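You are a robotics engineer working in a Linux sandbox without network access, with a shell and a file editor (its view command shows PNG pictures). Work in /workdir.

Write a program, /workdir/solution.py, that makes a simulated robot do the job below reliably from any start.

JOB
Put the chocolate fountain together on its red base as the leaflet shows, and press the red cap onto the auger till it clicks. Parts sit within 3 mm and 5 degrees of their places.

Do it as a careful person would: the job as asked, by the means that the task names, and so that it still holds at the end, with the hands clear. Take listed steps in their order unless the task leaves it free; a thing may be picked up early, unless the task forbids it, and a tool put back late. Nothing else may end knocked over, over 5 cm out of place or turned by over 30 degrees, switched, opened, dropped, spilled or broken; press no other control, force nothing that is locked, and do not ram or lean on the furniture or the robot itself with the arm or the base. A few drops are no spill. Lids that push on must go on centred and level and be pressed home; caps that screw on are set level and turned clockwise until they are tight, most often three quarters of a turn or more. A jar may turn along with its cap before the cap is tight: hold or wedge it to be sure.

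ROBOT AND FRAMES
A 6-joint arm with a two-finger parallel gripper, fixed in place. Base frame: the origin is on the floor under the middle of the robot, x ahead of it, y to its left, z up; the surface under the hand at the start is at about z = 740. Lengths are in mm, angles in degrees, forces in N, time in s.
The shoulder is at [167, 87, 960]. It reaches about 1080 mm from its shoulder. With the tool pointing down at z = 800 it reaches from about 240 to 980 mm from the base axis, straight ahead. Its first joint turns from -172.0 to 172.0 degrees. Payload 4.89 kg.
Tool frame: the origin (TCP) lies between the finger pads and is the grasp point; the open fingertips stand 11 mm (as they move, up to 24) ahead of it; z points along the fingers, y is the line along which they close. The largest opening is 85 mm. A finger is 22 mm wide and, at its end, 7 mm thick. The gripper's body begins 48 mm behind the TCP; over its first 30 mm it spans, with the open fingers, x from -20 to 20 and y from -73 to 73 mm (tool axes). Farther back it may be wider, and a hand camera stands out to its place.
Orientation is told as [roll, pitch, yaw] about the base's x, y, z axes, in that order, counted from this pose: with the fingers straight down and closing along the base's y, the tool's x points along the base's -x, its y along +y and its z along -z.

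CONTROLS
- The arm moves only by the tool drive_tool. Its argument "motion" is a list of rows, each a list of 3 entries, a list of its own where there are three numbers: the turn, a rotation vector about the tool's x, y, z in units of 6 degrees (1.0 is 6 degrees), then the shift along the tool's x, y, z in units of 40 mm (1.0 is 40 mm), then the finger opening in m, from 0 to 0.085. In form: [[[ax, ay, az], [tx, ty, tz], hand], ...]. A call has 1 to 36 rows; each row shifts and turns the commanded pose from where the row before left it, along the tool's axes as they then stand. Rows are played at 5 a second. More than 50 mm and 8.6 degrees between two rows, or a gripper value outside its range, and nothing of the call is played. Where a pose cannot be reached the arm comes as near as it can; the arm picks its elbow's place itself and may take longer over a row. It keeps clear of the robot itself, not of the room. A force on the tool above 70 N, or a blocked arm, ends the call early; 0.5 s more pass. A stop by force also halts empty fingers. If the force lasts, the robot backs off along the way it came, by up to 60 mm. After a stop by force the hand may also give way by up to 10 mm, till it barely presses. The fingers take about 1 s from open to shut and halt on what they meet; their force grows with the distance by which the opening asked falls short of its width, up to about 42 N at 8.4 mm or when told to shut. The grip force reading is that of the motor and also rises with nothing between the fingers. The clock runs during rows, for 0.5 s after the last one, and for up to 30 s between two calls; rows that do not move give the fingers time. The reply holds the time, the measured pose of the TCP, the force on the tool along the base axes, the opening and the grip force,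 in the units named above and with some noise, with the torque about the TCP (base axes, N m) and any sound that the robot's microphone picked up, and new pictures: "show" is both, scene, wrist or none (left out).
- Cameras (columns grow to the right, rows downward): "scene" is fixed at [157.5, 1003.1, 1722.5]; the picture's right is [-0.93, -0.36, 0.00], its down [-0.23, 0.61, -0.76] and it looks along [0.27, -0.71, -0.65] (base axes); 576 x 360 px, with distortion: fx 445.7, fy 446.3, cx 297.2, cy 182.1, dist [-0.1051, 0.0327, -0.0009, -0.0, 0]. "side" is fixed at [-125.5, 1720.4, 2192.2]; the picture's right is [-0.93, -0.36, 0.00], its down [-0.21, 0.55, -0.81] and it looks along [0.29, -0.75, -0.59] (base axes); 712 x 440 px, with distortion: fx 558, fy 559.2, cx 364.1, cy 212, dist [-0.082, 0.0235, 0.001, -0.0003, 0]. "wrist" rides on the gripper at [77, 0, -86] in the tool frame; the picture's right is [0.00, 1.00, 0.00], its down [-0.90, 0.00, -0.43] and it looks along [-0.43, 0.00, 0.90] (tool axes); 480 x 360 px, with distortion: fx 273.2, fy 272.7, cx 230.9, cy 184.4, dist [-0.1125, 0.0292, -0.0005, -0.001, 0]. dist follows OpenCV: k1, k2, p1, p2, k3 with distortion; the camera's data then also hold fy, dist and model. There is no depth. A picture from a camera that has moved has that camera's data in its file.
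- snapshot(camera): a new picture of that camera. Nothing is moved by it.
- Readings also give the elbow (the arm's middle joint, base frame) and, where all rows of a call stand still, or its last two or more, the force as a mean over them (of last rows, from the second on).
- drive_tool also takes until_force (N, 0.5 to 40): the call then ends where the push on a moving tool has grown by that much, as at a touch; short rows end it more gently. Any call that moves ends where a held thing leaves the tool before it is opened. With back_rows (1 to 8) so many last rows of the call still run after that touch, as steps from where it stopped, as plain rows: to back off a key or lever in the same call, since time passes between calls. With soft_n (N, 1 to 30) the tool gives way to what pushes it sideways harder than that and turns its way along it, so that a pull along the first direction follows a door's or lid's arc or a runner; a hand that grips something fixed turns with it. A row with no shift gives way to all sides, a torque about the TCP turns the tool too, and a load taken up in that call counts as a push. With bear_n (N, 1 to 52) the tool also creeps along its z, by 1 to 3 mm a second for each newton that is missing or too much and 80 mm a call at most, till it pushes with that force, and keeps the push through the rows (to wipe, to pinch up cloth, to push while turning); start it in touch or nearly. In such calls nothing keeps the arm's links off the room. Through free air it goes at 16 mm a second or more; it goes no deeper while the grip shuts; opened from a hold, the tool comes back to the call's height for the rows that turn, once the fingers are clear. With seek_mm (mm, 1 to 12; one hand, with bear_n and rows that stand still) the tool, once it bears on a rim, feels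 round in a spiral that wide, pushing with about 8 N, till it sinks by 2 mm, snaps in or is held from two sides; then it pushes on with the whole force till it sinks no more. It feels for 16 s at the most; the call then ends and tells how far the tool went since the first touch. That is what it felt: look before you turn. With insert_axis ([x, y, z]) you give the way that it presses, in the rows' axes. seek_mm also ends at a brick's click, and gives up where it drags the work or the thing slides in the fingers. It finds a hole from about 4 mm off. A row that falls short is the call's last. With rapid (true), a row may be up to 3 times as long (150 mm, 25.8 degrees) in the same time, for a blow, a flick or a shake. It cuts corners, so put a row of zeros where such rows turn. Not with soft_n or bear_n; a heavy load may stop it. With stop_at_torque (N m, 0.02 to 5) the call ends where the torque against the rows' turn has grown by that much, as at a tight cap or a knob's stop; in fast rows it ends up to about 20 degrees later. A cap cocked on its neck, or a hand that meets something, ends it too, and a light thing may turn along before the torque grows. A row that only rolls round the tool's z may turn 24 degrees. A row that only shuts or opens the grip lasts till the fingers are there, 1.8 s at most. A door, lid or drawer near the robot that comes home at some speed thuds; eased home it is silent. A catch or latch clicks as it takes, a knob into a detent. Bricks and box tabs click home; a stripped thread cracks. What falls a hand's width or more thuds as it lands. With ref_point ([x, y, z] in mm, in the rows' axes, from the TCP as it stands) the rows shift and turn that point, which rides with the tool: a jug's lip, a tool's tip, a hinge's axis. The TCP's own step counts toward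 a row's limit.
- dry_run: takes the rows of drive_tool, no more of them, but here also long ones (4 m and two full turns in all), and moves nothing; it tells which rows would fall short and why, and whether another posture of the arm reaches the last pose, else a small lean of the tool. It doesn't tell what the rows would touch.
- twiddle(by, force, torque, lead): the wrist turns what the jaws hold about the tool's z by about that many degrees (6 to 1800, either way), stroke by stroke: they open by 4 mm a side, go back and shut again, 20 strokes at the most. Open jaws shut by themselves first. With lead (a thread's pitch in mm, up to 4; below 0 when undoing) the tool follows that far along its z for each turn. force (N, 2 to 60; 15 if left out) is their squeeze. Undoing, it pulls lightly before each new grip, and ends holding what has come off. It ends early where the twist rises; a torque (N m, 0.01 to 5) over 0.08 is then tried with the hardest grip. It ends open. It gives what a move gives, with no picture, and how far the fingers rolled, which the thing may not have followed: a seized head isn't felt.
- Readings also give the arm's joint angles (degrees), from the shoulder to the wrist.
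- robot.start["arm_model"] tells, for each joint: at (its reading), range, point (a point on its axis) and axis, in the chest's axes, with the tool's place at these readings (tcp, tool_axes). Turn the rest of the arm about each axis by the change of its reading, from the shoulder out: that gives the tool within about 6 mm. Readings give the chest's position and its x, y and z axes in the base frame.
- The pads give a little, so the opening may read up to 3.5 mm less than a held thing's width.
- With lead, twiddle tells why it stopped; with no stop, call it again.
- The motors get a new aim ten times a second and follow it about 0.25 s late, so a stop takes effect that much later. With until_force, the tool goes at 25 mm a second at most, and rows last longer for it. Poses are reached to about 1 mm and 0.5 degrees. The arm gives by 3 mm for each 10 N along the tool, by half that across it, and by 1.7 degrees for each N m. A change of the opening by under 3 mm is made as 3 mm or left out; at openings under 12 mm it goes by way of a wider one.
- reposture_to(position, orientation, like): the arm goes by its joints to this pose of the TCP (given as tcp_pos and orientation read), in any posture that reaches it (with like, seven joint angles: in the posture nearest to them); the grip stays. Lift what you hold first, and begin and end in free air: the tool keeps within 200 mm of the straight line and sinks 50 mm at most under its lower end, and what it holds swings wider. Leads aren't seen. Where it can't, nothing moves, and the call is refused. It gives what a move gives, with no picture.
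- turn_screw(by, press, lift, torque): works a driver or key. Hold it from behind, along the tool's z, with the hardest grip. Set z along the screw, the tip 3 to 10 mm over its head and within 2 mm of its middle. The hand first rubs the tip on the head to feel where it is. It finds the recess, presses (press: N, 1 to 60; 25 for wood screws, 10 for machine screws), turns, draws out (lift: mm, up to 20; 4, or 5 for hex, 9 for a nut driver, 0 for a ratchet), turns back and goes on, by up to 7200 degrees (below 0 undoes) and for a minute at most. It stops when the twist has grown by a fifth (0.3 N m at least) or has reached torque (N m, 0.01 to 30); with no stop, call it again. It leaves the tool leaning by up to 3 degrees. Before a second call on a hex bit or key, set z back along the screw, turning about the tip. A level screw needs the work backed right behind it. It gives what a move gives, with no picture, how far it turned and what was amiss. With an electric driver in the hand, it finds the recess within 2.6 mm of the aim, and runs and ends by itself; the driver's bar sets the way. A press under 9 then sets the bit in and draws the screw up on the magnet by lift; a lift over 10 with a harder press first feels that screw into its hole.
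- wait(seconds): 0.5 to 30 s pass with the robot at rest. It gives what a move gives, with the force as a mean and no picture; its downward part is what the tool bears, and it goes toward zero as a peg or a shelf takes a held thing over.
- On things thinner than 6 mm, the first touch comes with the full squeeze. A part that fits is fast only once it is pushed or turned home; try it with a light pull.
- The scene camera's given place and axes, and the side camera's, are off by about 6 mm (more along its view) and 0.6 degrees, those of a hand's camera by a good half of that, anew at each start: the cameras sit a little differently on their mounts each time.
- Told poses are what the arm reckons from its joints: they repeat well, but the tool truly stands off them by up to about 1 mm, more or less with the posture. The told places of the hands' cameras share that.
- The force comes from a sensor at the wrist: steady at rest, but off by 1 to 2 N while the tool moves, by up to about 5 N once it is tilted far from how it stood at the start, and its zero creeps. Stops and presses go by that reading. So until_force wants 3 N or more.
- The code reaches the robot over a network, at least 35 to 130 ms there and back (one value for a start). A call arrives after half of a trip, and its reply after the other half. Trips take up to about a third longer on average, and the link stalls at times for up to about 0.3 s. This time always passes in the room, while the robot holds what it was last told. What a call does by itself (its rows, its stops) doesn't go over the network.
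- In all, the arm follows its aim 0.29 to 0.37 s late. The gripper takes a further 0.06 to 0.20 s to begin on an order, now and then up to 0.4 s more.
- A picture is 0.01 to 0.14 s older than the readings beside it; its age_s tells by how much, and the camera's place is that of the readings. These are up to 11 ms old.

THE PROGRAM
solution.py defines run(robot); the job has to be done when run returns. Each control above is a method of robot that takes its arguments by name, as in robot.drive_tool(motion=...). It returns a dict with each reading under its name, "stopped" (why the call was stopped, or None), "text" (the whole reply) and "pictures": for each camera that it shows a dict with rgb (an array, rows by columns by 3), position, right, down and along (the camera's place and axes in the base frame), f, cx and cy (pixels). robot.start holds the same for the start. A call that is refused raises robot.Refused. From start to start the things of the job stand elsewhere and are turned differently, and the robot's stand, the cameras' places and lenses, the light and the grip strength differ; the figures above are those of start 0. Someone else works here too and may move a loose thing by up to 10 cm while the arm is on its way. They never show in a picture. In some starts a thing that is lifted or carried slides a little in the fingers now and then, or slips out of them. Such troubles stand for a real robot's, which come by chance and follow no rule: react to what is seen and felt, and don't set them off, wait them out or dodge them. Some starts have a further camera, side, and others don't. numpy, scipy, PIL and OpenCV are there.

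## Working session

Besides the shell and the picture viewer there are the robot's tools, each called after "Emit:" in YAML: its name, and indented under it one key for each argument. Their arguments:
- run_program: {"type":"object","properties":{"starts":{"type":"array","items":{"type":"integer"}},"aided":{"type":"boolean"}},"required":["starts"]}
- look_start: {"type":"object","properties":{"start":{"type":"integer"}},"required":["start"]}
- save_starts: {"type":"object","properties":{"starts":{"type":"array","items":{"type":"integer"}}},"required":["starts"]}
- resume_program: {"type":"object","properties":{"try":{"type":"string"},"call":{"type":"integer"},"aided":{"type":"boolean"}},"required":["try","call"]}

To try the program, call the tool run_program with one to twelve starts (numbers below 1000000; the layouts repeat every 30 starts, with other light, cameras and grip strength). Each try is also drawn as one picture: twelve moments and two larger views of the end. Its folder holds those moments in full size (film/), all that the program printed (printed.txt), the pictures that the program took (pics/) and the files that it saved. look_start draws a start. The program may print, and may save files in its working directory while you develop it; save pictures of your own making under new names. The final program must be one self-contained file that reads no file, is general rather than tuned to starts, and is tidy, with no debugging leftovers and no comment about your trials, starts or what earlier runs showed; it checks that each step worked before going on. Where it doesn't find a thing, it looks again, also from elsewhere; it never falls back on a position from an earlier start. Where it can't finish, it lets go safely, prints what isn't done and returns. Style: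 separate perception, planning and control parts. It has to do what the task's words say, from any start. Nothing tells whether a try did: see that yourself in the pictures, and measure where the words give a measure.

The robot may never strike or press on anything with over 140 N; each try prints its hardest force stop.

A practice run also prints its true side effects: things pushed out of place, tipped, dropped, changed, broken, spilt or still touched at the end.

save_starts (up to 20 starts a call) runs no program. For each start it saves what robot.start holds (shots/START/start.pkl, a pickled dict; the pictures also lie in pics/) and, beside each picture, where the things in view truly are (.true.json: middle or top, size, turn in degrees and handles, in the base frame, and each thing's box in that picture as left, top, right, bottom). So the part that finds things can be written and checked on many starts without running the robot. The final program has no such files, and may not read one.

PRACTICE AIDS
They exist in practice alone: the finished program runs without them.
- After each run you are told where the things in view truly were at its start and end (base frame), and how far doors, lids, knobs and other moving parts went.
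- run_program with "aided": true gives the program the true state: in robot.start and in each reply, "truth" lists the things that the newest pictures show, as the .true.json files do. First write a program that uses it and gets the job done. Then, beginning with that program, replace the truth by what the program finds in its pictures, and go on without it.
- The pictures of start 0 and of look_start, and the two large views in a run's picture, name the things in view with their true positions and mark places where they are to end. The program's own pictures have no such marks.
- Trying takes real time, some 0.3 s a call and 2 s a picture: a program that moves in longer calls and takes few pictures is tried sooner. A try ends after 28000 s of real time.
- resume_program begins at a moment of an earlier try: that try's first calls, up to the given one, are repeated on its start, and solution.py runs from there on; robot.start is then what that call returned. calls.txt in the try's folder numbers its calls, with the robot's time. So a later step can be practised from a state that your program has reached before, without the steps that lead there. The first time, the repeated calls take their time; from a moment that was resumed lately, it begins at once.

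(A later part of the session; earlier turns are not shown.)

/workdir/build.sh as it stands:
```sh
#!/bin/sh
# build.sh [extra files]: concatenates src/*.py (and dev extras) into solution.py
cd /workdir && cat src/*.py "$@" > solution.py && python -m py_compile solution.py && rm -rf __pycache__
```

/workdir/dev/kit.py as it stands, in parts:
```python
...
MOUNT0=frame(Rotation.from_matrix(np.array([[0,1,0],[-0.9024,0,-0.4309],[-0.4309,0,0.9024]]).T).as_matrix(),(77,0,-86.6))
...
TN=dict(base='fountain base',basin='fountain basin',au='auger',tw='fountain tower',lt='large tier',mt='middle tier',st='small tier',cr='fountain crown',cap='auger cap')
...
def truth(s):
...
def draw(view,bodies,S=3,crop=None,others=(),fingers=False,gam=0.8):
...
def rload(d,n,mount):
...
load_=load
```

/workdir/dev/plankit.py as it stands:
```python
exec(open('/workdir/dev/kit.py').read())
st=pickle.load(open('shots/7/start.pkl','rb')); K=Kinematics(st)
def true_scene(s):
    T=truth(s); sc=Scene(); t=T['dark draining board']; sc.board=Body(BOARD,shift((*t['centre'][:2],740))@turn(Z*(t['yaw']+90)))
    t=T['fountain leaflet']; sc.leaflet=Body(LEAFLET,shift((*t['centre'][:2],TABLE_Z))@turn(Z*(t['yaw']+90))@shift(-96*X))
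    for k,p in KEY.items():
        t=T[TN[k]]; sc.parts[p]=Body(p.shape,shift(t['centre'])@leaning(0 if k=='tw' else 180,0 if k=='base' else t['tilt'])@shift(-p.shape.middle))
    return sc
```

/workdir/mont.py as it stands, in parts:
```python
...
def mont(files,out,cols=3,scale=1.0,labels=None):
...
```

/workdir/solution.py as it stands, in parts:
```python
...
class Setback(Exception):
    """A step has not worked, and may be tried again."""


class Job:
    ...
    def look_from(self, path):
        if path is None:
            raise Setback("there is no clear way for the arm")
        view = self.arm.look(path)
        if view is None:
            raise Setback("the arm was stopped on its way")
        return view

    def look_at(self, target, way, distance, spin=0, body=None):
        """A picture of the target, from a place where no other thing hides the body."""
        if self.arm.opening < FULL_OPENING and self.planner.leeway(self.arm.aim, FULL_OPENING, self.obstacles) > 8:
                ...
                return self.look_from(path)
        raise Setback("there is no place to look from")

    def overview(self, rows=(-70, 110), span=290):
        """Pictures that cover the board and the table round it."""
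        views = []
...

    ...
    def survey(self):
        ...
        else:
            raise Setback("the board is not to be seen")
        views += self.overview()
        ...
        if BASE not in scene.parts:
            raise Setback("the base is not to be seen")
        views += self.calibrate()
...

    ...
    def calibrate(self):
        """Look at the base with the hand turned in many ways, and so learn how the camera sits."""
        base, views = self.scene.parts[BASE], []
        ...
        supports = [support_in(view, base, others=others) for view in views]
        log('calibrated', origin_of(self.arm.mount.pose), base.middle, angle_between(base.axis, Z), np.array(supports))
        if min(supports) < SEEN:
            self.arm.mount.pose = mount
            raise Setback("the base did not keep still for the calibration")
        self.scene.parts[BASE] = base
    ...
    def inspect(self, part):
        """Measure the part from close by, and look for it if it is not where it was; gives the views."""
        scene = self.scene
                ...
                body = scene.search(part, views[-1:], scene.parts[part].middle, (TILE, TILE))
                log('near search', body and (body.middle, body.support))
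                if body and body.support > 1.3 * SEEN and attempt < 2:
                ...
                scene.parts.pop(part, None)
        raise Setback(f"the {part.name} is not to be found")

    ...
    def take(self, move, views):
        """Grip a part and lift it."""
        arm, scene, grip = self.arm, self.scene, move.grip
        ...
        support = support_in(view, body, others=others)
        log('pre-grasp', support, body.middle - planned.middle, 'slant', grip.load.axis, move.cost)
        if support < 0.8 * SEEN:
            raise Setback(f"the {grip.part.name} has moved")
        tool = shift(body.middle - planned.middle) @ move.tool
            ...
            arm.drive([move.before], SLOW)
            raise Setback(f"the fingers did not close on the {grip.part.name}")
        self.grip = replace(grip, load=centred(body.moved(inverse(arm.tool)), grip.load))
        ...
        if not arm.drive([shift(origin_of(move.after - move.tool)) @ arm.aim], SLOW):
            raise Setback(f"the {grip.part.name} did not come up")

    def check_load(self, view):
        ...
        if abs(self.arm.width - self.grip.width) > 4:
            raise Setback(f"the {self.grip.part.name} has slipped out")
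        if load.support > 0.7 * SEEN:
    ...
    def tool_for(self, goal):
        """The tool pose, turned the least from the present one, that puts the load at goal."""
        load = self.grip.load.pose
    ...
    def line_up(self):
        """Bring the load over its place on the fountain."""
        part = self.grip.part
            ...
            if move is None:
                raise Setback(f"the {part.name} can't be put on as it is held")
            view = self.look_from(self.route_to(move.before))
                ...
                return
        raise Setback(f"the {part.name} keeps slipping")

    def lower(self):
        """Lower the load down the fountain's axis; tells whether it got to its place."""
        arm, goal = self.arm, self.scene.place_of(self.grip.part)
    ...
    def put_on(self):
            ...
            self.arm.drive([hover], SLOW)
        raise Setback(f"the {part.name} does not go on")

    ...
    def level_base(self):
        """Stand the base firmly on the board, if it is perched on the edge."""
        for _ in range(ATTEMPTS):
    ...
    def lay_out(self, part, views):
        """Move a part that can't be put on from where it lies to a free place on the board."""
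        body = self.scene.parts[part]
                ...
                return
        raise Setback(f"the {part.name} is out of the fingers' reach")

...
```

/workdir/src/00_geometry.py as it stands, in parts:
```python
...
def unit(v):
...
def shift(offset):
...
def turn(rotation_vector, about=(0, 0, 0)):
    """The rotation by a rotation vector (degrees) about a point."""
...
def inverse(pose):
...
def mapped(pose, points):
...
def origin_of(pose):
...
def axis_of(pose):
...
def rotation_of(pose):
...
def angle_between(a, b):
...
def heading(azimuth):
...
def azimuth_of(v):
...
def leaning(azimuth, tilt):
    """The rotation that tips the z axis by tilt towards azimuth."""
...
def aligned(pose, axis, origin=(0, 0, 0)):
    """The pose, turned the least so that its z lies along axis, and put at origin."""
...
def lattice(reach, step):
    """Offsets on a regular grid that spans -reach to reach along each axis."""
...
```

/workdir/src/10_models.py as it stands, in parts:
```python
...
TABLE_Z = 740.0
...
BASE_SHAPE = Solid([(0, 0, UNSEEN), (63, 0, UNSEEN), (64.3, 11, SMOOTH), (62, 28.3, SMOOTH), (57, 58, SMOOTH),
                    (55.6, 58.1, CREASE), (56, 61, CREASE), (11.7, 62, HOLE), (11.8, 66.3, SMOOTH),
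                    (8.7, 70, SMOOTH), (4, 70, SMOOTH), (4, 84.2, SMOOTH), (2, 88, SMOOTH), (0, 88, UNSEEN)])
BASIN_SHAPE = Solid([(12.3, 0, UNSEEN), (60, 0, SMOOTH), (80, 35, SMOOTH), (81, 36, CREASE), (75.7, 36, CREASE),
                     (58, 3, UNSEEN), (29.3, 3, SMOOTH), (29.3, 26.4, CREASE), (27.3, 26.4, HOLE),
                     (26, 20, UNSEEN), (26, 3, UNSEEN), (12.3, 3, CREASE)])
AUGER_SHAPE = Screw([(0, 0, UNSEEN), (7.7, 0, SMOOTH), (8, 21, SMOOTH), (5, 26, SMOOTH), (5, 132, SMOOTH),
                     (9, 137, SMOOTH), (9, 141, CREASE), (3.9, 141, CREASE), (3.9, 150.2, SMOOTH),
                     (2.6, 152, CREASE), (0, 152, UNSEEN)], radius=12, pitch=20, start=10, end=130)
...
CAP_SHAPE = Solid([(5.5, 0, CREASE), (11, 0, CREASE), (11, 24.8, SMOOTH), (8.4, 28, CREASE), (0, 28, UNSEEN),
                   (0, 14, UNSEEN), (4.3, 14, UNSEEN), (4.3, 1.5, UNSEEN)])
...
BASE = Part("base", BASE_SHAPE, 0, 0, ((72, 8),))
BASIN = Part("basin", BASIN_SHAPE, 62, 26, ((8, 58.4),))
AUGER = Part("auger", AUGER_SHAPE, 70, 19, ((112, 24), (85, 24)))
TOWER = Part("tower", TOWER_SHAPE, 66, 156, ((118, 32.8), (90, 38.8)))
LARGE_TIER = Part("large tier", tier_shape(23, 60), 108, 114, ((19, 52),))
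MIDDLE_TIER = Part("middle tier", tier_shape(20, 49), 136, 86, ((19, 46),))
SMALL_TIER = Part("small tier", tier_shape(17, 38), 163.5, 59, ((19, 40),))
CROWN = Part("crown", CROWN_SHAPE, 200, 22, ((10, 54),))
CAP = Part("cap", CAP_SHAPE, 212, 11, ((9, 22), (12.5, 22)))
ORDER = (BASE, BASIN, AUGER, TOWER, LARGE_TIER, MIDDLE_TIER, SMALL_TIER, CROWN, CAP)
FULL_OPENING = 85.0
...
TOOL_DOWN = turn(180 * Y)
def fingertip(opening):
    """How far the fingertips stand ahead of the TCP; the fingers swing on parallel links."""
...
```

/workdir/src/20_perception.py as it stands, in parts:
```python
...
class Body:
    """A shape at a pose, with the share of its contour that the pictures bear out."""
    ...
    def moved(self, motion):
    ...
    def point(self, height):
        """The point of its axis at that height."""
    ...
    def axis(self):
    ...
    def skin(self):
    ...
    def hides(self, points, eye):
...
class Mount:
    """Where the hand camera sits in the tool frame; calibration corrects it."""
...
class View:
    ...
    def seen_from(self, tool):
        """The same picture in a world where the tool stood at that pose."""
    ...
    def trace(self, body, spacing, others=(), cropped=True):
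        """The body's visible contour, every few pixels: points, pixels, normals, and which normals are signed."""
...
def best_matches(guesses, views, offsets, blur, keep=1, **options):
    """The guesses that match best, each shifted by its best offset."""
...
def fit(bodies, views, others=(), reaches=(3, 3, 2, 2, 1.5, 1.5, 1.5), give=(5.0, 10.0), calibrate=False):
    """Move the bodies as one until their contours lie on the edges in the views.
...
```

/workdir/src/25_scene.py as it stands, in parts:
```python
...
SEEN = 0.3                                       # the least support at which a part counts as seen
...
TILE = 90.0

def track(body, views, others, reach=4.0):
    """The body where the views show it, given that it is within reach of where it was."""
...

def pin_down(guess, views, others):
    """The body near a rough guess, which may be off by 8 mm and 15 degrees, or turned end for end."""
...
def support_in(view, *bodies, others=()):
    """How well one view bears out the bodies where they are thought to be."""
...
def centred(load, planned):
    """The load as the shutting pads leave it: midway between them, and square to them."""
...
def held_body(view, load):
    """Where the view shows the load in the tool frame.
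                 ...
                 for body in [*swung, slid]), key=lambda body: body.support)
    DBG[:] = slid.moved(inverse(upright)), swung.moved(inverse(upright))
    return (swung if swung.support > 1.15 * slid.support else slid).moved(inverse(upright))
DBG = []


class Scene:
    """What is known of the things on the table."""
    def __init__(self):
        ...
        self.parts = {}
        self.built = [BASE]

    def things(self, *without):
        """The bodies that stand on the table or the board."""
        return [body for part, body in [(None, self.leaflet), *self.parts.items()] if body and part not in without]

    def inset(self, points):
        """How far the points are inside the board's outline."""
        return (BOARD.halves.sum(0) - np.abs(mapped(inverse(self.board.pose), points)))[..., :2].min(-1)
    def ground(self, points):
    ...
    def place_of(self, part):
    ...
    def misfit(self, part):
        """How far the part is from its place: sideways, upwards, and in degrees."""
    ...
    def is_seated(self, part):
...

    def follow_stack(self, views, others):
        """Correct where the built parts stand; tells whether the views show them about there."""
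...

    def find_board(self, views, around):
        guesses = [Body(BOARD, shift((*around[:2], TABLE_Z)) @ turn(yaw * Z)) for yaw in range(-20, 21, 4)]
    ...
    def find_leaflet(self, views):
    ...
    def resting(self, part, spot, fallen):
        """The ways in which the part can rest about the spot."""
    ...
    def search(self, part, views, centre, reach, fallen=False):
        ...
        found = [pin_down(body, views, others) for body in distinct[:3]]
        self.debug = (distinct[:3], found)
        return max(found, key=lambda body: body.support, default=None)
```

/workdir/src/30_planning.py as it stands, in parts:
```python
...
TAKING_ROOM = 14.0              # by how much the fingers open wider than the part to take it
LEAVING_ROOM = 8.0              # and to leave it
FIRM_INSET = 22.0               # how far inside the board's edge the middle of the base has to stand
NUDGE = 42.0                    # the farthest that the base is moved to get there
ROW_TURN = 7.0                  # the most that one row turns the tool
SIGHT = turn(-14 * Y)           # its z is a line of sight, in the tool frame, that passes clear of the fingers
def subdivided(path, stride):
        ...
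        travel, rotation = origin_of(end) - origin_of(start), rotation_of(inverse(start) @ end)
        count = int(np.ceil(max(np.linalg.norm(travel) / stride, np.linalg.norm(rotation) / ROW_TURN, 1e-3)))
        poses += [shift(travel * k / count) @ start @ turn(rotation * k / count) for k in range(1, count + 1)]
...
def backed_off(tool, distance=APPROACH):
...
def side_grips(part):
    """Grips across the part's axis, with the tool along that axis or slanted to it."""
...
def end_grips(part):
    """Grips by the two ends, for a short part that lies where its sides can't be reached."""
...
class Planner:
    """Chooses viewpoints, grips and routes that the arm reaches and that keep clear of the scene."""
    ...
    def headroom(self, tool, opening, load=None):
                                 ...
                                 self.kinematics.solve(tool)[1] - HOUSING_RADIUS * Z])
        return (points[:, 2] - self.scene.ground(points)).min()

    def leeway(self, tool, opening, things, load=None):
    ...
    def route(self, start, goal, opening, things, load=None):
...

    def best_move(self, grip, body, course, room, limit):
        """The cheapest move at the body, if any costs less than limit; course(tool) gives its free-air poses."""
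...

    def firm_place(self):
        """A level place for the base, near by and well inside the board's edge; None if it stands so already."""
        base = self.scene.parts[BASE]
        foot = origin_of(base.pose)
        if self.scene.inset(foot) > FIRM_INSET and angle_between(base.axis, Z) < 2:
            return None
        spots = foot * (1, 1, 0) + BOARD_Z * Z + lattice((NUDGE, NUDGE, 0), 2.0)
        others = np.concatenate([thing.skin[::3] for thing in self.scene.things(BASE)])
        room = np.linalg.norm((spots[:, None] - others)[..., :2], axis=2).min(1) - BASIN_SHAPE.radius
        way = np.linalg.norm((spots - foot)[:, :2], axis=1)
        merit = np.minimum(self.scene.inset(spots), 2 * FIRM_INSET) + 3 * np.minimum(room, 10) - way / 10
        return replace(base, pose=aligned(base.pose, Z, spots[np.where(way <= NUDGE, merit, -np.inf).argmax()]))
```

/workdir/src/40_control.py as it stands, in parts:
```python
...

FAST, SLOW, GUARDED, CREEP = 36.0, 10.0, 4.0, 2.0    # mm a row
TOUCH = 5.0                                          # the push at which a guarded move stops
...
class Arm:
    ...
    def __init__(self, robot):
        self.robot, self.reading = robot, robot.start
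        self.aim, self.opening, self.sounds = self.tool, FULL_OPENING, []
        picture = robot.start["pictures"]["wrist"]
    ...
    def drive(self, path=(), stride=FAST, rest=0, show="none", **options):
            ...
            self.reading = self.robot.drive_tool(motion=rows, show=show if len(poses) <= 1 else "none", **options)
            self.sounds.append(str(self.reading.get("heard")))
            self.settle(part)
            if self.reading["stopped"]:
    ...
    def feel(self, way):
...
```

```bash
cd /workdir && cat > /tmp/a.py <<'E'
exec(open('/workdir/dev/kit.py').read())
m=Mount(MOUNT0.copy())
ims=[draw(rload('010_start7',n,m),[],S=1) for n in (16,21,35)]+[draw(load_(f'runs/007_start7/{k}_hover.pkl',m),[],S=1) for k in ('tw','lt','mt','st','cr')]+[draw(rload('009_start7',11,m),[],S=1)]
mont(ims,'v/a.png',3,1)
E
python /tmp/a.py; cat mont.py
```

```text
import sys,cv2,numpy as np
def mont(files,out,cols=3,scale=1.0,labels=None):
    ims=[cv2.imread(f) if isinstance(f,str) else f for f in files]
    ims=[cv2.resize(i,None,fx=scale,fy=scale,interpolation=cv2.INTER_CUBIC) for i in ims]
    h=max(i.shape[0] for i in ims); w=max(i.shape[1] for i in ims)
    rows=(len(ims)+cols-1)//cols
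    M=np.zeros((rows*h,cols*w,3),np.uint8)
    for k,i in enumerate(ims):
        M[k//cols*h:k//cols*h+i.shape[0],k%cols*w:k%cols*w+i.shape[1]]=i
        if labels: cv2.putText(M,str(labels[k]),(k%cols*w+4,k//cols*h+16),0,0.55,(0,255,255),2)
    cv2.imwrite(out,M)
if __name__=='__main__':
    mont(sys.argv[4:],sys.argv[1],int(sys.argv[2]),float(sys.argv[3]),[f.split('/')[-1] if 'shots' not in f else f.split('/')[1] for f in sys.argv[4:]])
```

View /workdir/v/a.png

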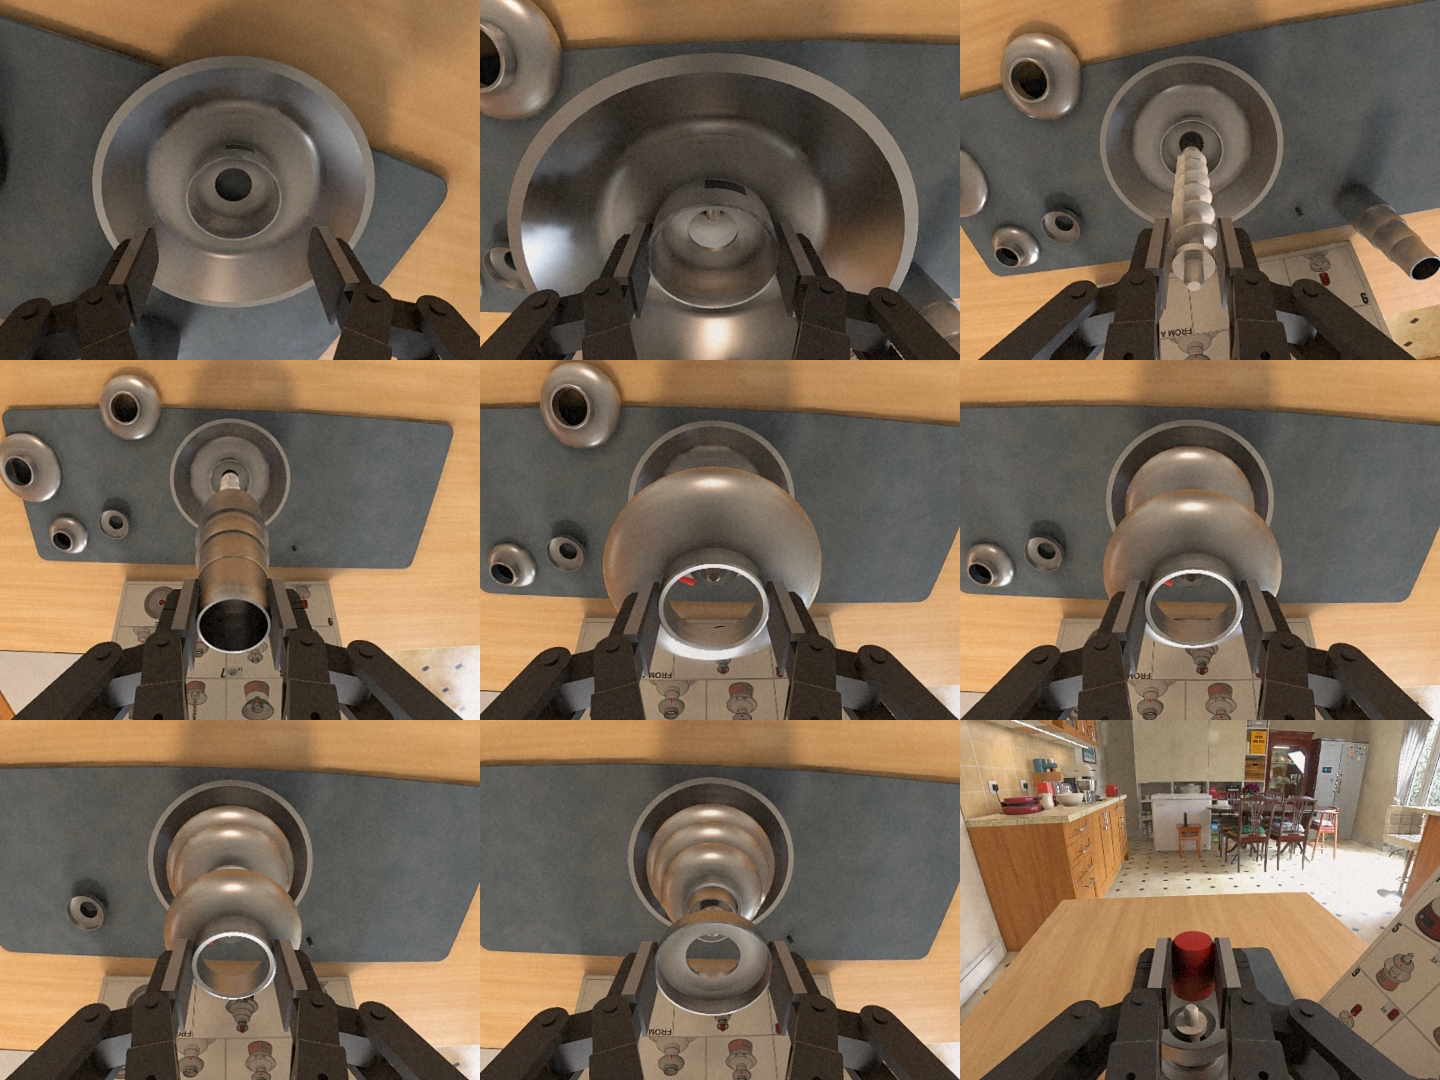

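```bash
cd /workdir && python - <<'E'
import re
def sub(f,a,b,n=1):
    s=open(f).read(); assert s.count(a)>=1,(f,a); open(f,'w').write(s.replace(a,b) if n==0 else s.replace(a,b,n))
f='src/25_scene.py'
s=open(f).read()
a=s.index('def track('); b=s.index('def pin_down(')
open(f,'w').write(s[:a]+s[b:])
sub(f,'''    DBG[:] = slid.moved(inverse(upright)), swung.moved(inverse(upright))
''','''    log('  slid/swung', slid.support, swung.support)
''')
sub(f,'DBG = []\n','')
sub(f,'''        self.built = [BASE]

''','''        self.built = [BASE]
        self.clutter = AUGER_SHAPE.height    # how high things may stand that have not been found yet

    @property
    def stack(self):
        return [self.parts[part] for part in self.built]

''')
s=open(f).read()
a=s.index('    def follow_stack('); b=s.index('    def find_board(')
s=s[:a]+'''    def follow_stack(self, views, others, reach=0.0):
        """Correct where the built parts stand; tells whether the views show them within reach of there."""
        stack = self.stack
        if reach:
            widest = max(stack, key=lambda body: body.shape.radius)
            found = best_matches([widest], views, lattice((reach, reach, 0), 3.0), 2.5, others=others)[0]
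            stack = [body.moved(shift(found.middle - widest.middle)) for body in stack]
        fitted = fit(stack, views, others, give=(1.0, 1.0, 0.3, 0.02, 0.02, 0.02))
        log('  stack', fitted[0].support, fitted[0].middle - self.stack[0].middle)
        if fitted[0].support < SEEN:
            return False
        self.parts.update(zip(self.built, fitted))
        return True

'''+s[b:]
s=s.replace("        self.debug = (distinct[:3], found)\n","")
open(f,'w').write(s)
f='src/30_planning.py'
sub(f,"ROW_TURN = 7.0 ","ROW_TURN = 8.0 ")
sub(f,"np.linalg.norm(rotation) / ROW_TURN, 1e-3)))","np.linalg.norm(rotation) / ROW_TURN) - 1e-3))")
sub(f,"        return (points[:, 2] - self.scene.ground(points)).min()","        return (points[:, 2] - self.scene.ground(points)).min() - self.scene.clutter")
sub(f,'''    def best_move(self''','''    def vantage_points(self, view, hover, load):
        """Tool poses about hover, those first from which most of the fountain shows past the load."""
        def showing(tool):
            return sum(len(view.seen_from(tool).trace(body, 5.0, [load.moved(tool)])[0]) for body in self.scene.stack)

        offsets = ((0, 0, -110), (-110, 0, -70), (-40, 150, -110), (-40, -150, -110))
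        return sorted((hover @ shift(offset) for offset in offsets), key=showing, reverse=True)

    def best_move(self''')
s=open(f).read()
a=s.index('    def firm_place(')
s=s[:a]+'''    def firm_place(self):
        """A level place for the base, near by and away from the board's edge; None if it stands so already."""
        def footing(points):
            inset = self.scene.inset(points)
            return np.maximum(inset, FIRM_INSET - BASE_SHAPE.radius - inset)

        base = self.scene.parts[BASE]
        foot = origin_of(base.pose)
        if footing(foot) > FIRM_INSET and angle_between(base.axis, Z) < 2:
            return None
        spots = foot + lattice((NUDGE, NUDGE, 0), 2.0)
        spots[:, 2] = self.scene.ground(spots)
        others = np.concatenate([thing.skin[::3] for thing in self.scene.things(BASE)])
        room = np.linalg.norm((spots[:, None] - others)[..., :2], axis=2).min(1) - BASIN_SHAPE.radius
        way = np.linalg.norm((spots - foot)[:, :2], axis=1)
        merit = np.minimum(footing(spots), 2 * FIRM_INSET) + 3 * np.minimum(room, 10) - way / 10
        return replace(base, pose=aligned(base.pose, Z, spots[np.where(way <= NUDGE, merit, -np.inf).argmax()]))
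'''
open(f,'w').write(s)
sub('src/40_control.py','FAST, SLOW, GUARDED, CREEP = 36.0,','FAST, SLOW, GUARDED, CREEP = 44.0,')
sub('src/40_control.py','self.aim, self.opening, self.sounds = self.tool, FULL_OPENING, []','self.aim, self.opening, self.clicked = self.tool, FULL_OPENING, False')
sub('src/40_control.py','''            self.sounds.append(str(self.reading.get("heard")))
''','''            self.clicked |= any(sound in str(self.reading.get("heard")) for sound in ("snap", "click"))
''')
E
cat > src/50_job.py <<'E'

# ======================================================================================
# The job
# ======================================================================================

ATTEMPTS = 6
HOVER = 12.0                    # how far over the point of entry a part is lined up
LIFT = 40.0
HOME, ENTERED = 2.0, 5.5        # gaps over its place at which a part is down, and at which it can't miss any more
WORK_AREAS = ((700, 100), (620, -200), (620, 380), (480, 100))
SEARCH_ORDER = (BASIN, LARGE_TIER, MIDDLE_TIER, SMALL_TIER, CROWN, AUGER, CAP, TOWER)
CALIBRATION_LOOKS = ((180, 30, 0), (110, 25, 70), (30, 12, 135), (0, 0, 0), (250, 28, -70), (200, 10, -135))


def log(*a):
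    pass


class Setback(Exception):
    """A step has not worked, and may be tried again."""


class Job:
    def __init__(self, robot):
        self.arm, self.scene = Arm(robot), Scene()
        self.planner = Planner(robot.start, self.scene, self.arm.mount)
        self.grip, self.stack_in_doubt = None, False

    # ---- Getting about and looking ----

    @property
    def obstacles(self):
        return self.scene.things(self.grip.part) if self.grip else self.scene.things()

    def route_to(self, tool, opening=None):
        load, width = (self.grip.load, self.grip.width) if self.grip else (None, opening or self.arm.opening)
        return self.planner.route(self.arm.aim, tool, width, self.obstacles, load)

    def look_from(self, path):
        if path is None:
            raise Setback("there is no clear way for the arm")
        view = self.arm.look(path)
        if view is None:
            raise Setback("the arm was stopped on its way")
        return view

    def look_at(self, target, way, distance, spin=0, body=None):
        """A picture of the target, from a place where no other thing hides the body."""
        if self.arm.opening < FULL_OPENING and self.planner.leeway(self.arm.aim, FULL_OPENING, self.obstacles) > 8:
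            self.arm.opening = FULL_OPENING
        blockers = [thing for thing in self.obstacles if body and thing is not body]
        for tool in self.planner.viewpoints(target, way, distance, self.obstacles, spin):
            eye = origin_of(tool @ self.arm.mount.pose)
            if body and any(thing.hides(body.point(body.shape.height)[None], eye)[0] for thing in blockers):
                continue
            path = self.route_to(tool)
            if path:
                return self.look_from(path)
        raise Setback("there is no place to look from")

    def overview(self, rows=(-70, 110), span=290):
        """Pictures that cover the board and the table round it."""
        views = []
        for count, ahead in enumerate(rows):
            for aside in (-span, 0, span)[::(-1) ** count]:
                target = mapped(self.scene.board.pose, np.array([ahead, aside, 0]))
                views.append(self.look_at(target, axis_of(leaning(180, 14)), 420))
        return views

    def close_views(self, body):
        home = -heading(azimuth_of(body.middle))
        if abs(body.axis[2]) < 0.3:
            ways = [Z + 0.7 * body.axis, Z - 0.7 * body.axis]
        else:
            middle = unit(Z + body.axis * np.sign(body.axis[2]) + 0.4 * home)
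            ways = [middle + side * np.cross(Z, home) for side in (0.42, -0.42)]
        ways.sort(key=lambda way: -way @ (origin_of(self.arm.aim) - body.middle))
        return [self.look_at(body.middle, unit(way), 150 + 1.2 * body.extent, body=body) for way in ways]

    # ---- Finding things ----

    def survey(self):
        scene, views = self.scene, []
        for x, y in WORK_AREAS:
            views.append(self.look_at(np.array([x, y, TABLE_Z]), axis_of(leaning(180, 20)), 560))
            if scene.find_board(views, (x, y)):
                break
        else:
            raise Setback("the board is not to be seen")
        views = self.overview()
        scene.find_board(views, scene.board.middle)
        scene.find_leaflet(views)
        if not self.search(BASE, views):
            raise Setback("the base is not to be seen")
        self.calibrate()
        scene.find_board(views, scene.board.middle)
        scene.find_leaflet(views)
        for part in SEARCH_ORDER:
            self.search(part, views)
        scene.clutter = 0.0

    def search(self, part, views, fallen=False):
        """Look for the part in pictures of the whole table; tells whether it is there."""
        self.scene.parts.pop(part, None)
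        body = self.scene.search(part, views, self.scene.board.middle, (270, 540) if fallen else (200, 480), fallen)
        log('search', part.name, body and (body.middle, body.axis, round(float(body.support), 2)))
        if body and body.support > 0.7 * SEEN:
            self.scene.parts[part] = body
        return part in self.scene.parts

    def calibrate(self):
        """Look at the base with the hand turned in many ways, and so learn how the camera sits."""
        base, views = self.scene.parts[BASE], []
        for azimuth, tilt, spin in CALIBRATION_LOOKS:
            way = axis_of(leaning(azimuth_of(base.middle) + azimuth, tilt))
            views.append(self.look_at(base.point(60), way, 270, spin))
        mount, others = self.arm.mount.pose, self.scene.things(BASE)
        rough = best_matches([base], views, lattice((9, 9, 9), 3.0), 3.0)
        base = fit(rough, views, others, reaches=(10, 8, 6, 4, 4, 3, 2, 2, 1.5, 1.5), calibrate=True)[0]
        supports = [support_in(view, base, others=others) for view in views]
        log('calibrated', origin_of(self.arm.mount.pose), base.middle, angle_between(base.axis, Z), np.array(supports))
        log('MOUNT', self.arm.mount.pose.tolist())
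        if min(supports) < SEEN:
            self.arm.mount.pose = mount
            raise Setback("the base did not keep still for the calibration")
        self.scene.parts[BASE] = base

    def inspect(self, part):
        """Measure the part from close by, and look for it if it is not where it was; gives the views."""
        scene = self.scene
        for attempt in range(4):
            if part in scene.parts:
                views, others = self.close_views(scene.parts[part]), scene.things(part)
                body = pin_down(scene.parts[part], views, others)
                supports = [support_in(view, body, others=others) for view in views]
                log('inspect', part.name, body.middle, body.axis, np.array(supports), 'moved', body.middle - scene.parts[part].middle)
                if min(supports) > SEEN:
                    scene.parts[part] = body
                    return views
                body = scene.search(part, views[-1:], scene.parts[part].middle, (TILE, TILE))
                log('near search', body and (body.middle, body.support))
                if body and body.support > 1.3 * SEEN and attempt < 2:
                    scene.parts[part] = body
                    continue
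            self.search(part, self.overview(), fallen=True)
        raise Setback(f"the {part.name} is not to be found")

    def find_stack(self):
        """Find the fountain anew."""
        scene = self.scene
        if scene.built == [BASE]:
            self.level_base()
        elif not (scene.follow_stack(self.overview(), [], reach=110)
                  and scene.follow_stack(self.close_views(scene.stack[-1]), [], reach=6)):
            raise Setback("the fountain is not to be found")
        self.stack_in_doubt = False

    # ---- Handling ----

    @property
    def holding(self):
        return abs(self.arm.width - self.grip.width) < 4

    @property
    def held(self):
        return self.grip.load.moved(self.arm.tool)

    def take(self, move, views):
        """Grip a part and lift it."""
        arm, scene, grip = self.arm, self.scene, move.grip
        planned, others = scene.parts[grip.part], scene.things(grip.part)
        path = self.route_to(move.before, max(arm.opening, grip.width + TAKING_ROOM))
        arm.opening = grip.width + TAKING_ROOM
        view = self.look_from(path)
        body = scene.parts[grip.part] = fit([planned], [*views, view], others)[0]
        support = support_in(view, body, others=others)
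        log('pre-grasp', support, body.middle - planned.middle, 'slant', grip.load.axis, move.cost)
        if support < 0.8 * SEEN:
            raise Setback(f"the {grip.part.name} has moved")
        tool = shift(body.middle - planned.middle) @ move.tool
        arm.touch(tool, GUARDED)
        if np.linalg.norm(origin_of(arm.tool - tool)) < 3:
            arm.set_fingers(0)
        if arm.opening or abs(arm.width - grip.width) > 3:
            arm.set_fingers(grip.width + TAKING_ROOM)
            arm.drive([move.before], SLOW)
            raise Setback(f"the fingers did not close on the {grip.part.name}")
        self.grip = replace(grip, load=centred(body.moved(inverse(arm.tool)), grip.load))
        if not arm.drive([shift(origin_of(move.after - move.tool)) @ arm.aim], SLOW):
            raise Setback(f"the {grip.part.name} did not come up")

    def check_load(self, view):
        if not self.holding:
            raise Setback(f"the {self.grip.part.name} has slipped out")
        load = held_body(view, self.grip.load)
        log('load', load.support, load.middle - self.grip.load.middle, angle_between(load.axis, self.grip.load.axis))
        if load.support > 0.7 * SEEN:
            self.grip = replace(self.grip, load=load)

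    def tool_for(self, goal):
        """The tool pose, turned the least from the present one, that puts the load at goal."""
        load = self.grip.load.pose
        return aligned(self.arm.aim @ load, goal.axis, origin_of(goal.pose)) @ inverse(load)

    def release(self, body):
        arm, grip = self.arm, self.grip
        arm.set_fingers(grip.width + LEAVING_ROOM)
        self.scene.parts[grip.part], self.grip = body, None
        arm.drive([backed_off(arm.aim)], SLOW)

    def set_down(self, goal):
        """Lower the load, which hangs over goal, until it stands, and let go of it."""
        self.check_load(self.look_from([]))
        tool = self.tool_for(goal)
        self.arm.drive([shift(max(self.held.middle[2] - goal.middle[2], HOVER) * Z) @ tool], SLOW)
        self.arm.touch(shift(-8 * Z) @ tool, GUARDED)
        self.release(self.held)

    def park(self):
        """Put the load back where it was taken, or on a free place of the board."""
        part = self.grip.part
        goals = [self.scene.resting(part, spot, False)[0] for spot in self.planner.free_spots(part)[:100:20]]
        if self.scene.misfit(part)[0] > BASIN_SHAPE.radius and self.scene.parts[part].axis[2] > 0.9:
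            goals.insert(0, self.scene.parts[part])
        for goal in goals:
            move = self.planner.leaving(self.grip, goal, LIFT * Z)
            path = move and self.route_to(move.before)
            if path:
                self.look_from(path)
                return self.set_down(goal)
        raise Setback(f"there is no place for the {part.name}")

    def confirm_stack(self, view, hover):
        """Check that the fountain is under the load, with a look from farther off if need be."""
        if self.scene.follow_stack([view], [self.held]):
            return
        for tool in self.planner.vantage_points(view, hover, self.grip.load):
            path = self.route_to(tool)
            if path:
                if self.scene.follow_stack([self.look_from(path)], [self.held], reach=6):
                    return
                break
        self.stack_in_doubt = True
        raise Setback("the fountain is not where it was")

    def line_up(self):
        """Bring the load over its place on the fountain."""
        part = self.grip.part
        for attempt in range(4):
            goal = self.scene.place_of(part)
            rise = goal.axis * (part.entry + HOVER)
            move = self.planner.leaving(self.grip, goal, rise)
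            if move is None:
                raise Setback(f"the {part.name} can't be put on as it is held")
            view = self.look_from(self.route_to(move.before))
            self.check_load(view)
            if attempt == 0:
                self.confirm_stack(view, move.before)
            hover = shift(rise) @ self.tool_for(self.scene.place_of(part))
            off = inverse(self.arm.aim) @ hover
            log('hover', move.cost, origin_of(off), rotation_of(off))
            if np.linalg.norm(origin_of(off)) < 8 and np.linalg.norm(rotation_of(off)) < 4:
                self.arm.drive([hover], SLOW)
                return
        raise Setback(f"the {part.name} keeps slipping")

    def lower(self):
        """Lower the load down the fountain's axis; tells whether it got to its place."""
        arm, goal = self.arm, self.scene.place_of(self.grip.part)

        def gap():
            return (origin_of(self.held.pose) - origin_of(goal.pose)) @ goal.axis

        def push(force):
            arm.touch(shift(-(gap() + 4 + force / 2) * goal.axis) @ arm.aim, GUARDED, force)
            if not self.holding:
                raise Setback(f"the {self.grip.part.name} has slipped out")
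            log('gap', gap())
            return gap()

        if push(TOUCH) < HOME or push(2 * TOUCH) < HOME:
            return True
        self.check_load(self.look_from([]))
        if gap() < ENTERED:
            return True
        arm.feel(-goal.axis)
        return push(TOUCH) < ENTERED

    def put_on(self):
        part = self.grip.part
        for _ in range(3):
            self.line_up()
            hover = self.arm.aim
            if self.lower():
                self.release(self.scene.place_of(part))
                return
            self.arm.drive([hover], SLOW)
        raise Setback(f"the {part.name} does not go on")

    def recover(self):
        """Get the hand free after a setback."""
        self.arm.drive(rest=3)
        if self.grip and self.holding:
            self.park() if self.grip.part is not BASE else self.set_down(self.scene.parts[BASE])
        elif self.grip:
            log('DROPPED at', self.held.middle)
            self.scene.parts[self.grip.part], self.grip = self.held, None
            self.arm.set_fingers(FULL_OPENING)

    def persist(self, step, *arguments):
        """Do a step, and try it again after a setback."""
        for _ in range(ATTEMPTS):
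            try:
                if self.grip or _:
                    self.recover()
                if self.stack_in_doubt:
                    self.find_stack()
                return step(*arguments)
            except Setback as setback:
                log('SETBACK', setback)
                last = setback
        raise last

    # ---- The steps ----

    def level_base(self):
        """Stand the base firmly on the board, if it is perched on the edge."""
        views = self.inspect(BASE)
        goal = self.planner.firm_place()
        if goal is None:
            return
        log('LEVEL', origin_of(goal.pose), self.scene.inset(origin_of(self.scene.parts[BASE].pose)), self.scene.inset(origin_of(goal.pose)))
        move = self.planner.taking(next(side_grips(BASE)), 20 * Z)
        if move is None:
            raise Setback("the base is out of the fingers' reach")
        self.take(move, views)
        self.set_down(goal)
        self.inspect(BASE)

    def install(self, part):
        """Put the part on, until the pictures show it in its place."""
        scene = self.scene
        for _ in range(4):
            views = self.inspect(part)
            on_top = scene.misfit(part)[0] < 15
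            if on_top:
                scene.follow_stack(views, [scene.parts[part]], reach=9)
                log('misfit', part.name, np.array(scene.misfit(part)))
            goal = scene.place_of(part)
            if scene.is_seated(part):
                scene.parts[part] = replace(goal, pose=aligned(scene.parts[part].pose, goal.axis, origin_of(goal.pose)))
                scene.built.append(part)
                return
            rise = goal.axis * (part.entry + HOVER)
            lift = rise - scene.misfit(part)[1] * goal.axis if on_top else LIFT * Z
            move = self.planner.transfer(side_grips(part), lift, goal, rise)
            if move:
                self.take(move, views)
                self.arm.clicked = False
                self.put_on()
            else:
                self.lay_out(part, views)
        raise Setback(f"the {part.name} does not stay on")

    def lay_out(self, part, views):
        """Move a part that can't be put on from where it lies to a free place on the board."""
        grips = [*side_grips(part), *(end_grips(part) if part is CAP else ())]
        for spot in self.planner.free_spots(part)[:60:20]:
            goal = self.scene.resting(part, spot, False)[0]
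            move = self.planner.transfer(grips, LIFT * Z, goal, LIFT * Z)
            if move:
                log('LAY OUT', spot)
                self.take(move, views)
                self.look_from(self.route_to(self.planner.leaving(move.grip, goal, LIFT * Z).before))
                self.set_down(goal)
                return
        raise Setback(f"the {part.name} is out of the fingers' reach")

    def press_cap(self):
        """Press on the cap with the shut fingertips, harder and harder, until it clicks."""
        arm, cap = self.arm, self.scene.parts[CAP]
        if arm.clicked:
            return
        top = cap.point(CAP_SHAPE.height + fingertip(0))
        tool = aligned(turn(azimuth_of(top) * Z) @ TOOL_DOWN, -cap.axis, top)
        path = self.route_to(backed_off(tool, 30))
        arm.opening = 0
        self.look_from(path)
        if arm.touch(backed_off(tool, -8), CREEP):
            for force in (15, 25, 35, 44, 52):
                if not arm.clicked:
                    arm.drive(rest=8, bear_n=force)
        arm.drive([backed_off(tool, 60)], SLOW)
        if not arm.clicked:
            raise Setback("the cap has not clicked")

    def check_all(self):
        views = self.close_views(self.scene.parts[SMALL_TIER])
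        log('final', self.scene.follow_stack(views, [], reach=6))

    def run(self):
        try:
            self.persist(self.survey)
            if self.planner.firm_place():
                self.persist(self.level_base)
            for part in ORDER[1:]:
                self.persist(self.install, part)
            self.persist(self.press_cap)
            self.persist(self.check_all)
            print("done")
        except Setback as setback:
            print("not done:", setback)


def run(robot):
    Job(robot).run()
E
cat > dev/t_plan.py <<'E'
exec(open('/workdir/dev/plankit.py').read())
for s in map(int,sys.argv[1:]):
    sc=true_scene(s); sc.clutter=0; st=pickle.load(open(f'shots/{s}/start.pkl','rb')); P=Planner(st,sc,Mount(MOUNT0.copy()))
    g=P.firm_place(); print(s,'inset %.0f'%sc.inset(origin_of(sc.parts[BASE].pose)),g and ('->%.0f'%sc.inset(origin_of(g.pose))),end=' ')
    if g: sc.parts[BASE]=g
    T=truth(s); t=T['auger cap']; sc.parts[CAP]=Body(CAP_SHAPE,shift(t['centre'])@leaning(t['yaw'],90)@shift(-14*Z))
    for p in ORDER[1:]:
        t0=time.time(); goal=sc.place_of(p); rise=Z*(p.entry+HOVER); m=P.transfer(side_grips(p),LIFT*Z,goal,rise)
        if m:
            l=P.leaving(m.grip,goal,rise); r=P.route(m.after,l.before,m.grip.width,sc.things(p),m.grip.load)
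            print('| %s %.0f c%.1f/%.1f %s %.0fs'%(p.name[:3],angle_between(m.grip.load.axis,-Z),m.cost,l.cost,'' if r else 'NOROUTE',time.time()-t0),end='')
        else: print('| %s NONE %.0fs'%(p.name[:3],time.time()-t0),end='')
        sc.parts[p]=goal
    print(flush=True)
E
(python dev/t_plan.py $(seq 0 14) > /tmp/p0.txt 2>&1 &  python dev/t_plan.py $(seq 15 29) > /tmp/p1.txt 2>&1; wait); cat /tmp/p0.txt /tmp/p1.txt
```

```text
Traceback (most recent call last):
  File "/workdir/dev/t_plan.py", line 3, in <module>
    sc=true_scene(s); sc.clutter=0; st=pickle.load(open(f'shots/{s}/start.pkl','rb')); P=Planner(st,sc,Mount(MOUNT0.copy()))
  File "<string>", line 4, in true_scene
KeyError: 'dark draining board'
Traceback (most recent call last):
  File "/workdir/dev/t_plan.py", line 3, in <module>
    sc=true_scene(s); sc.clutter=0; st=pickle.load(open(f'shots/{s}/start.pkl','rb')); P=Planner(st,sc,Mount(MOUNT0.copy()))
  File "<string>", line 5, in true_scene
KeyError: 'fountain leaflet'
```

```bash
cd /workdir && python - <<'E'
exec(open('/workdir/dev/kit.py').read())
for s in range(30):
    T=truth(s); print(s,[k for k in T if k not in TN.values()],[k for k in TN.values() if k not in T])
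print(truth(7)['auger cap'])
E
```

```text
0 [] []
1 ['dark draining board'] []
2 ['dark draining board', 'fountain leaflet'] []
3 ['dark draining board', 'fountain leaflet'] []
4 ['dark draining board', 'fountain leaflet'] []
5 ['dark draining board'] []
6 [] []
7 ['dark draining board', 'fountain leaflet'] []
8 ['dark draining board'] []
9 ['dark draining board'] []
10 ['dark draining board', 'fountain leaflet'] []
11 [] []
12 ['dark draining board'] []
13 [] []
14 ['dark draining board', 'fountain leaflet'] []
15 ['dark draining board'] []
16 [] []
17 ['dark draining board', 'fountain leaflet'] []
18 ['dark draining board'] []
19 [] []
20 ['dark draining board'] []
21 [] []
22 [] []
23 ['dark draining board', 'fountain leaflet'] []
24 [] []
25 ['dark draining board'] []
26 [] []
27 [] []
28 ['dark draining board', 'fountain leaflet'] []
29 [] []
{'name': 'auger cap', 'centre': [788.0, -4.0, 760.0], 'size': [22.0, 22.0, 28.0], 'yaw': -149.0, 'tilt': 90, 'foot_top_z': [749.0, 771.0]}
```

```bash
cd /workdir && ./build.sh dev/debug.py && (python -m pyflakes solution.py 2>&1 | head)
```

```text
python3.13: No module named pyflakes
```

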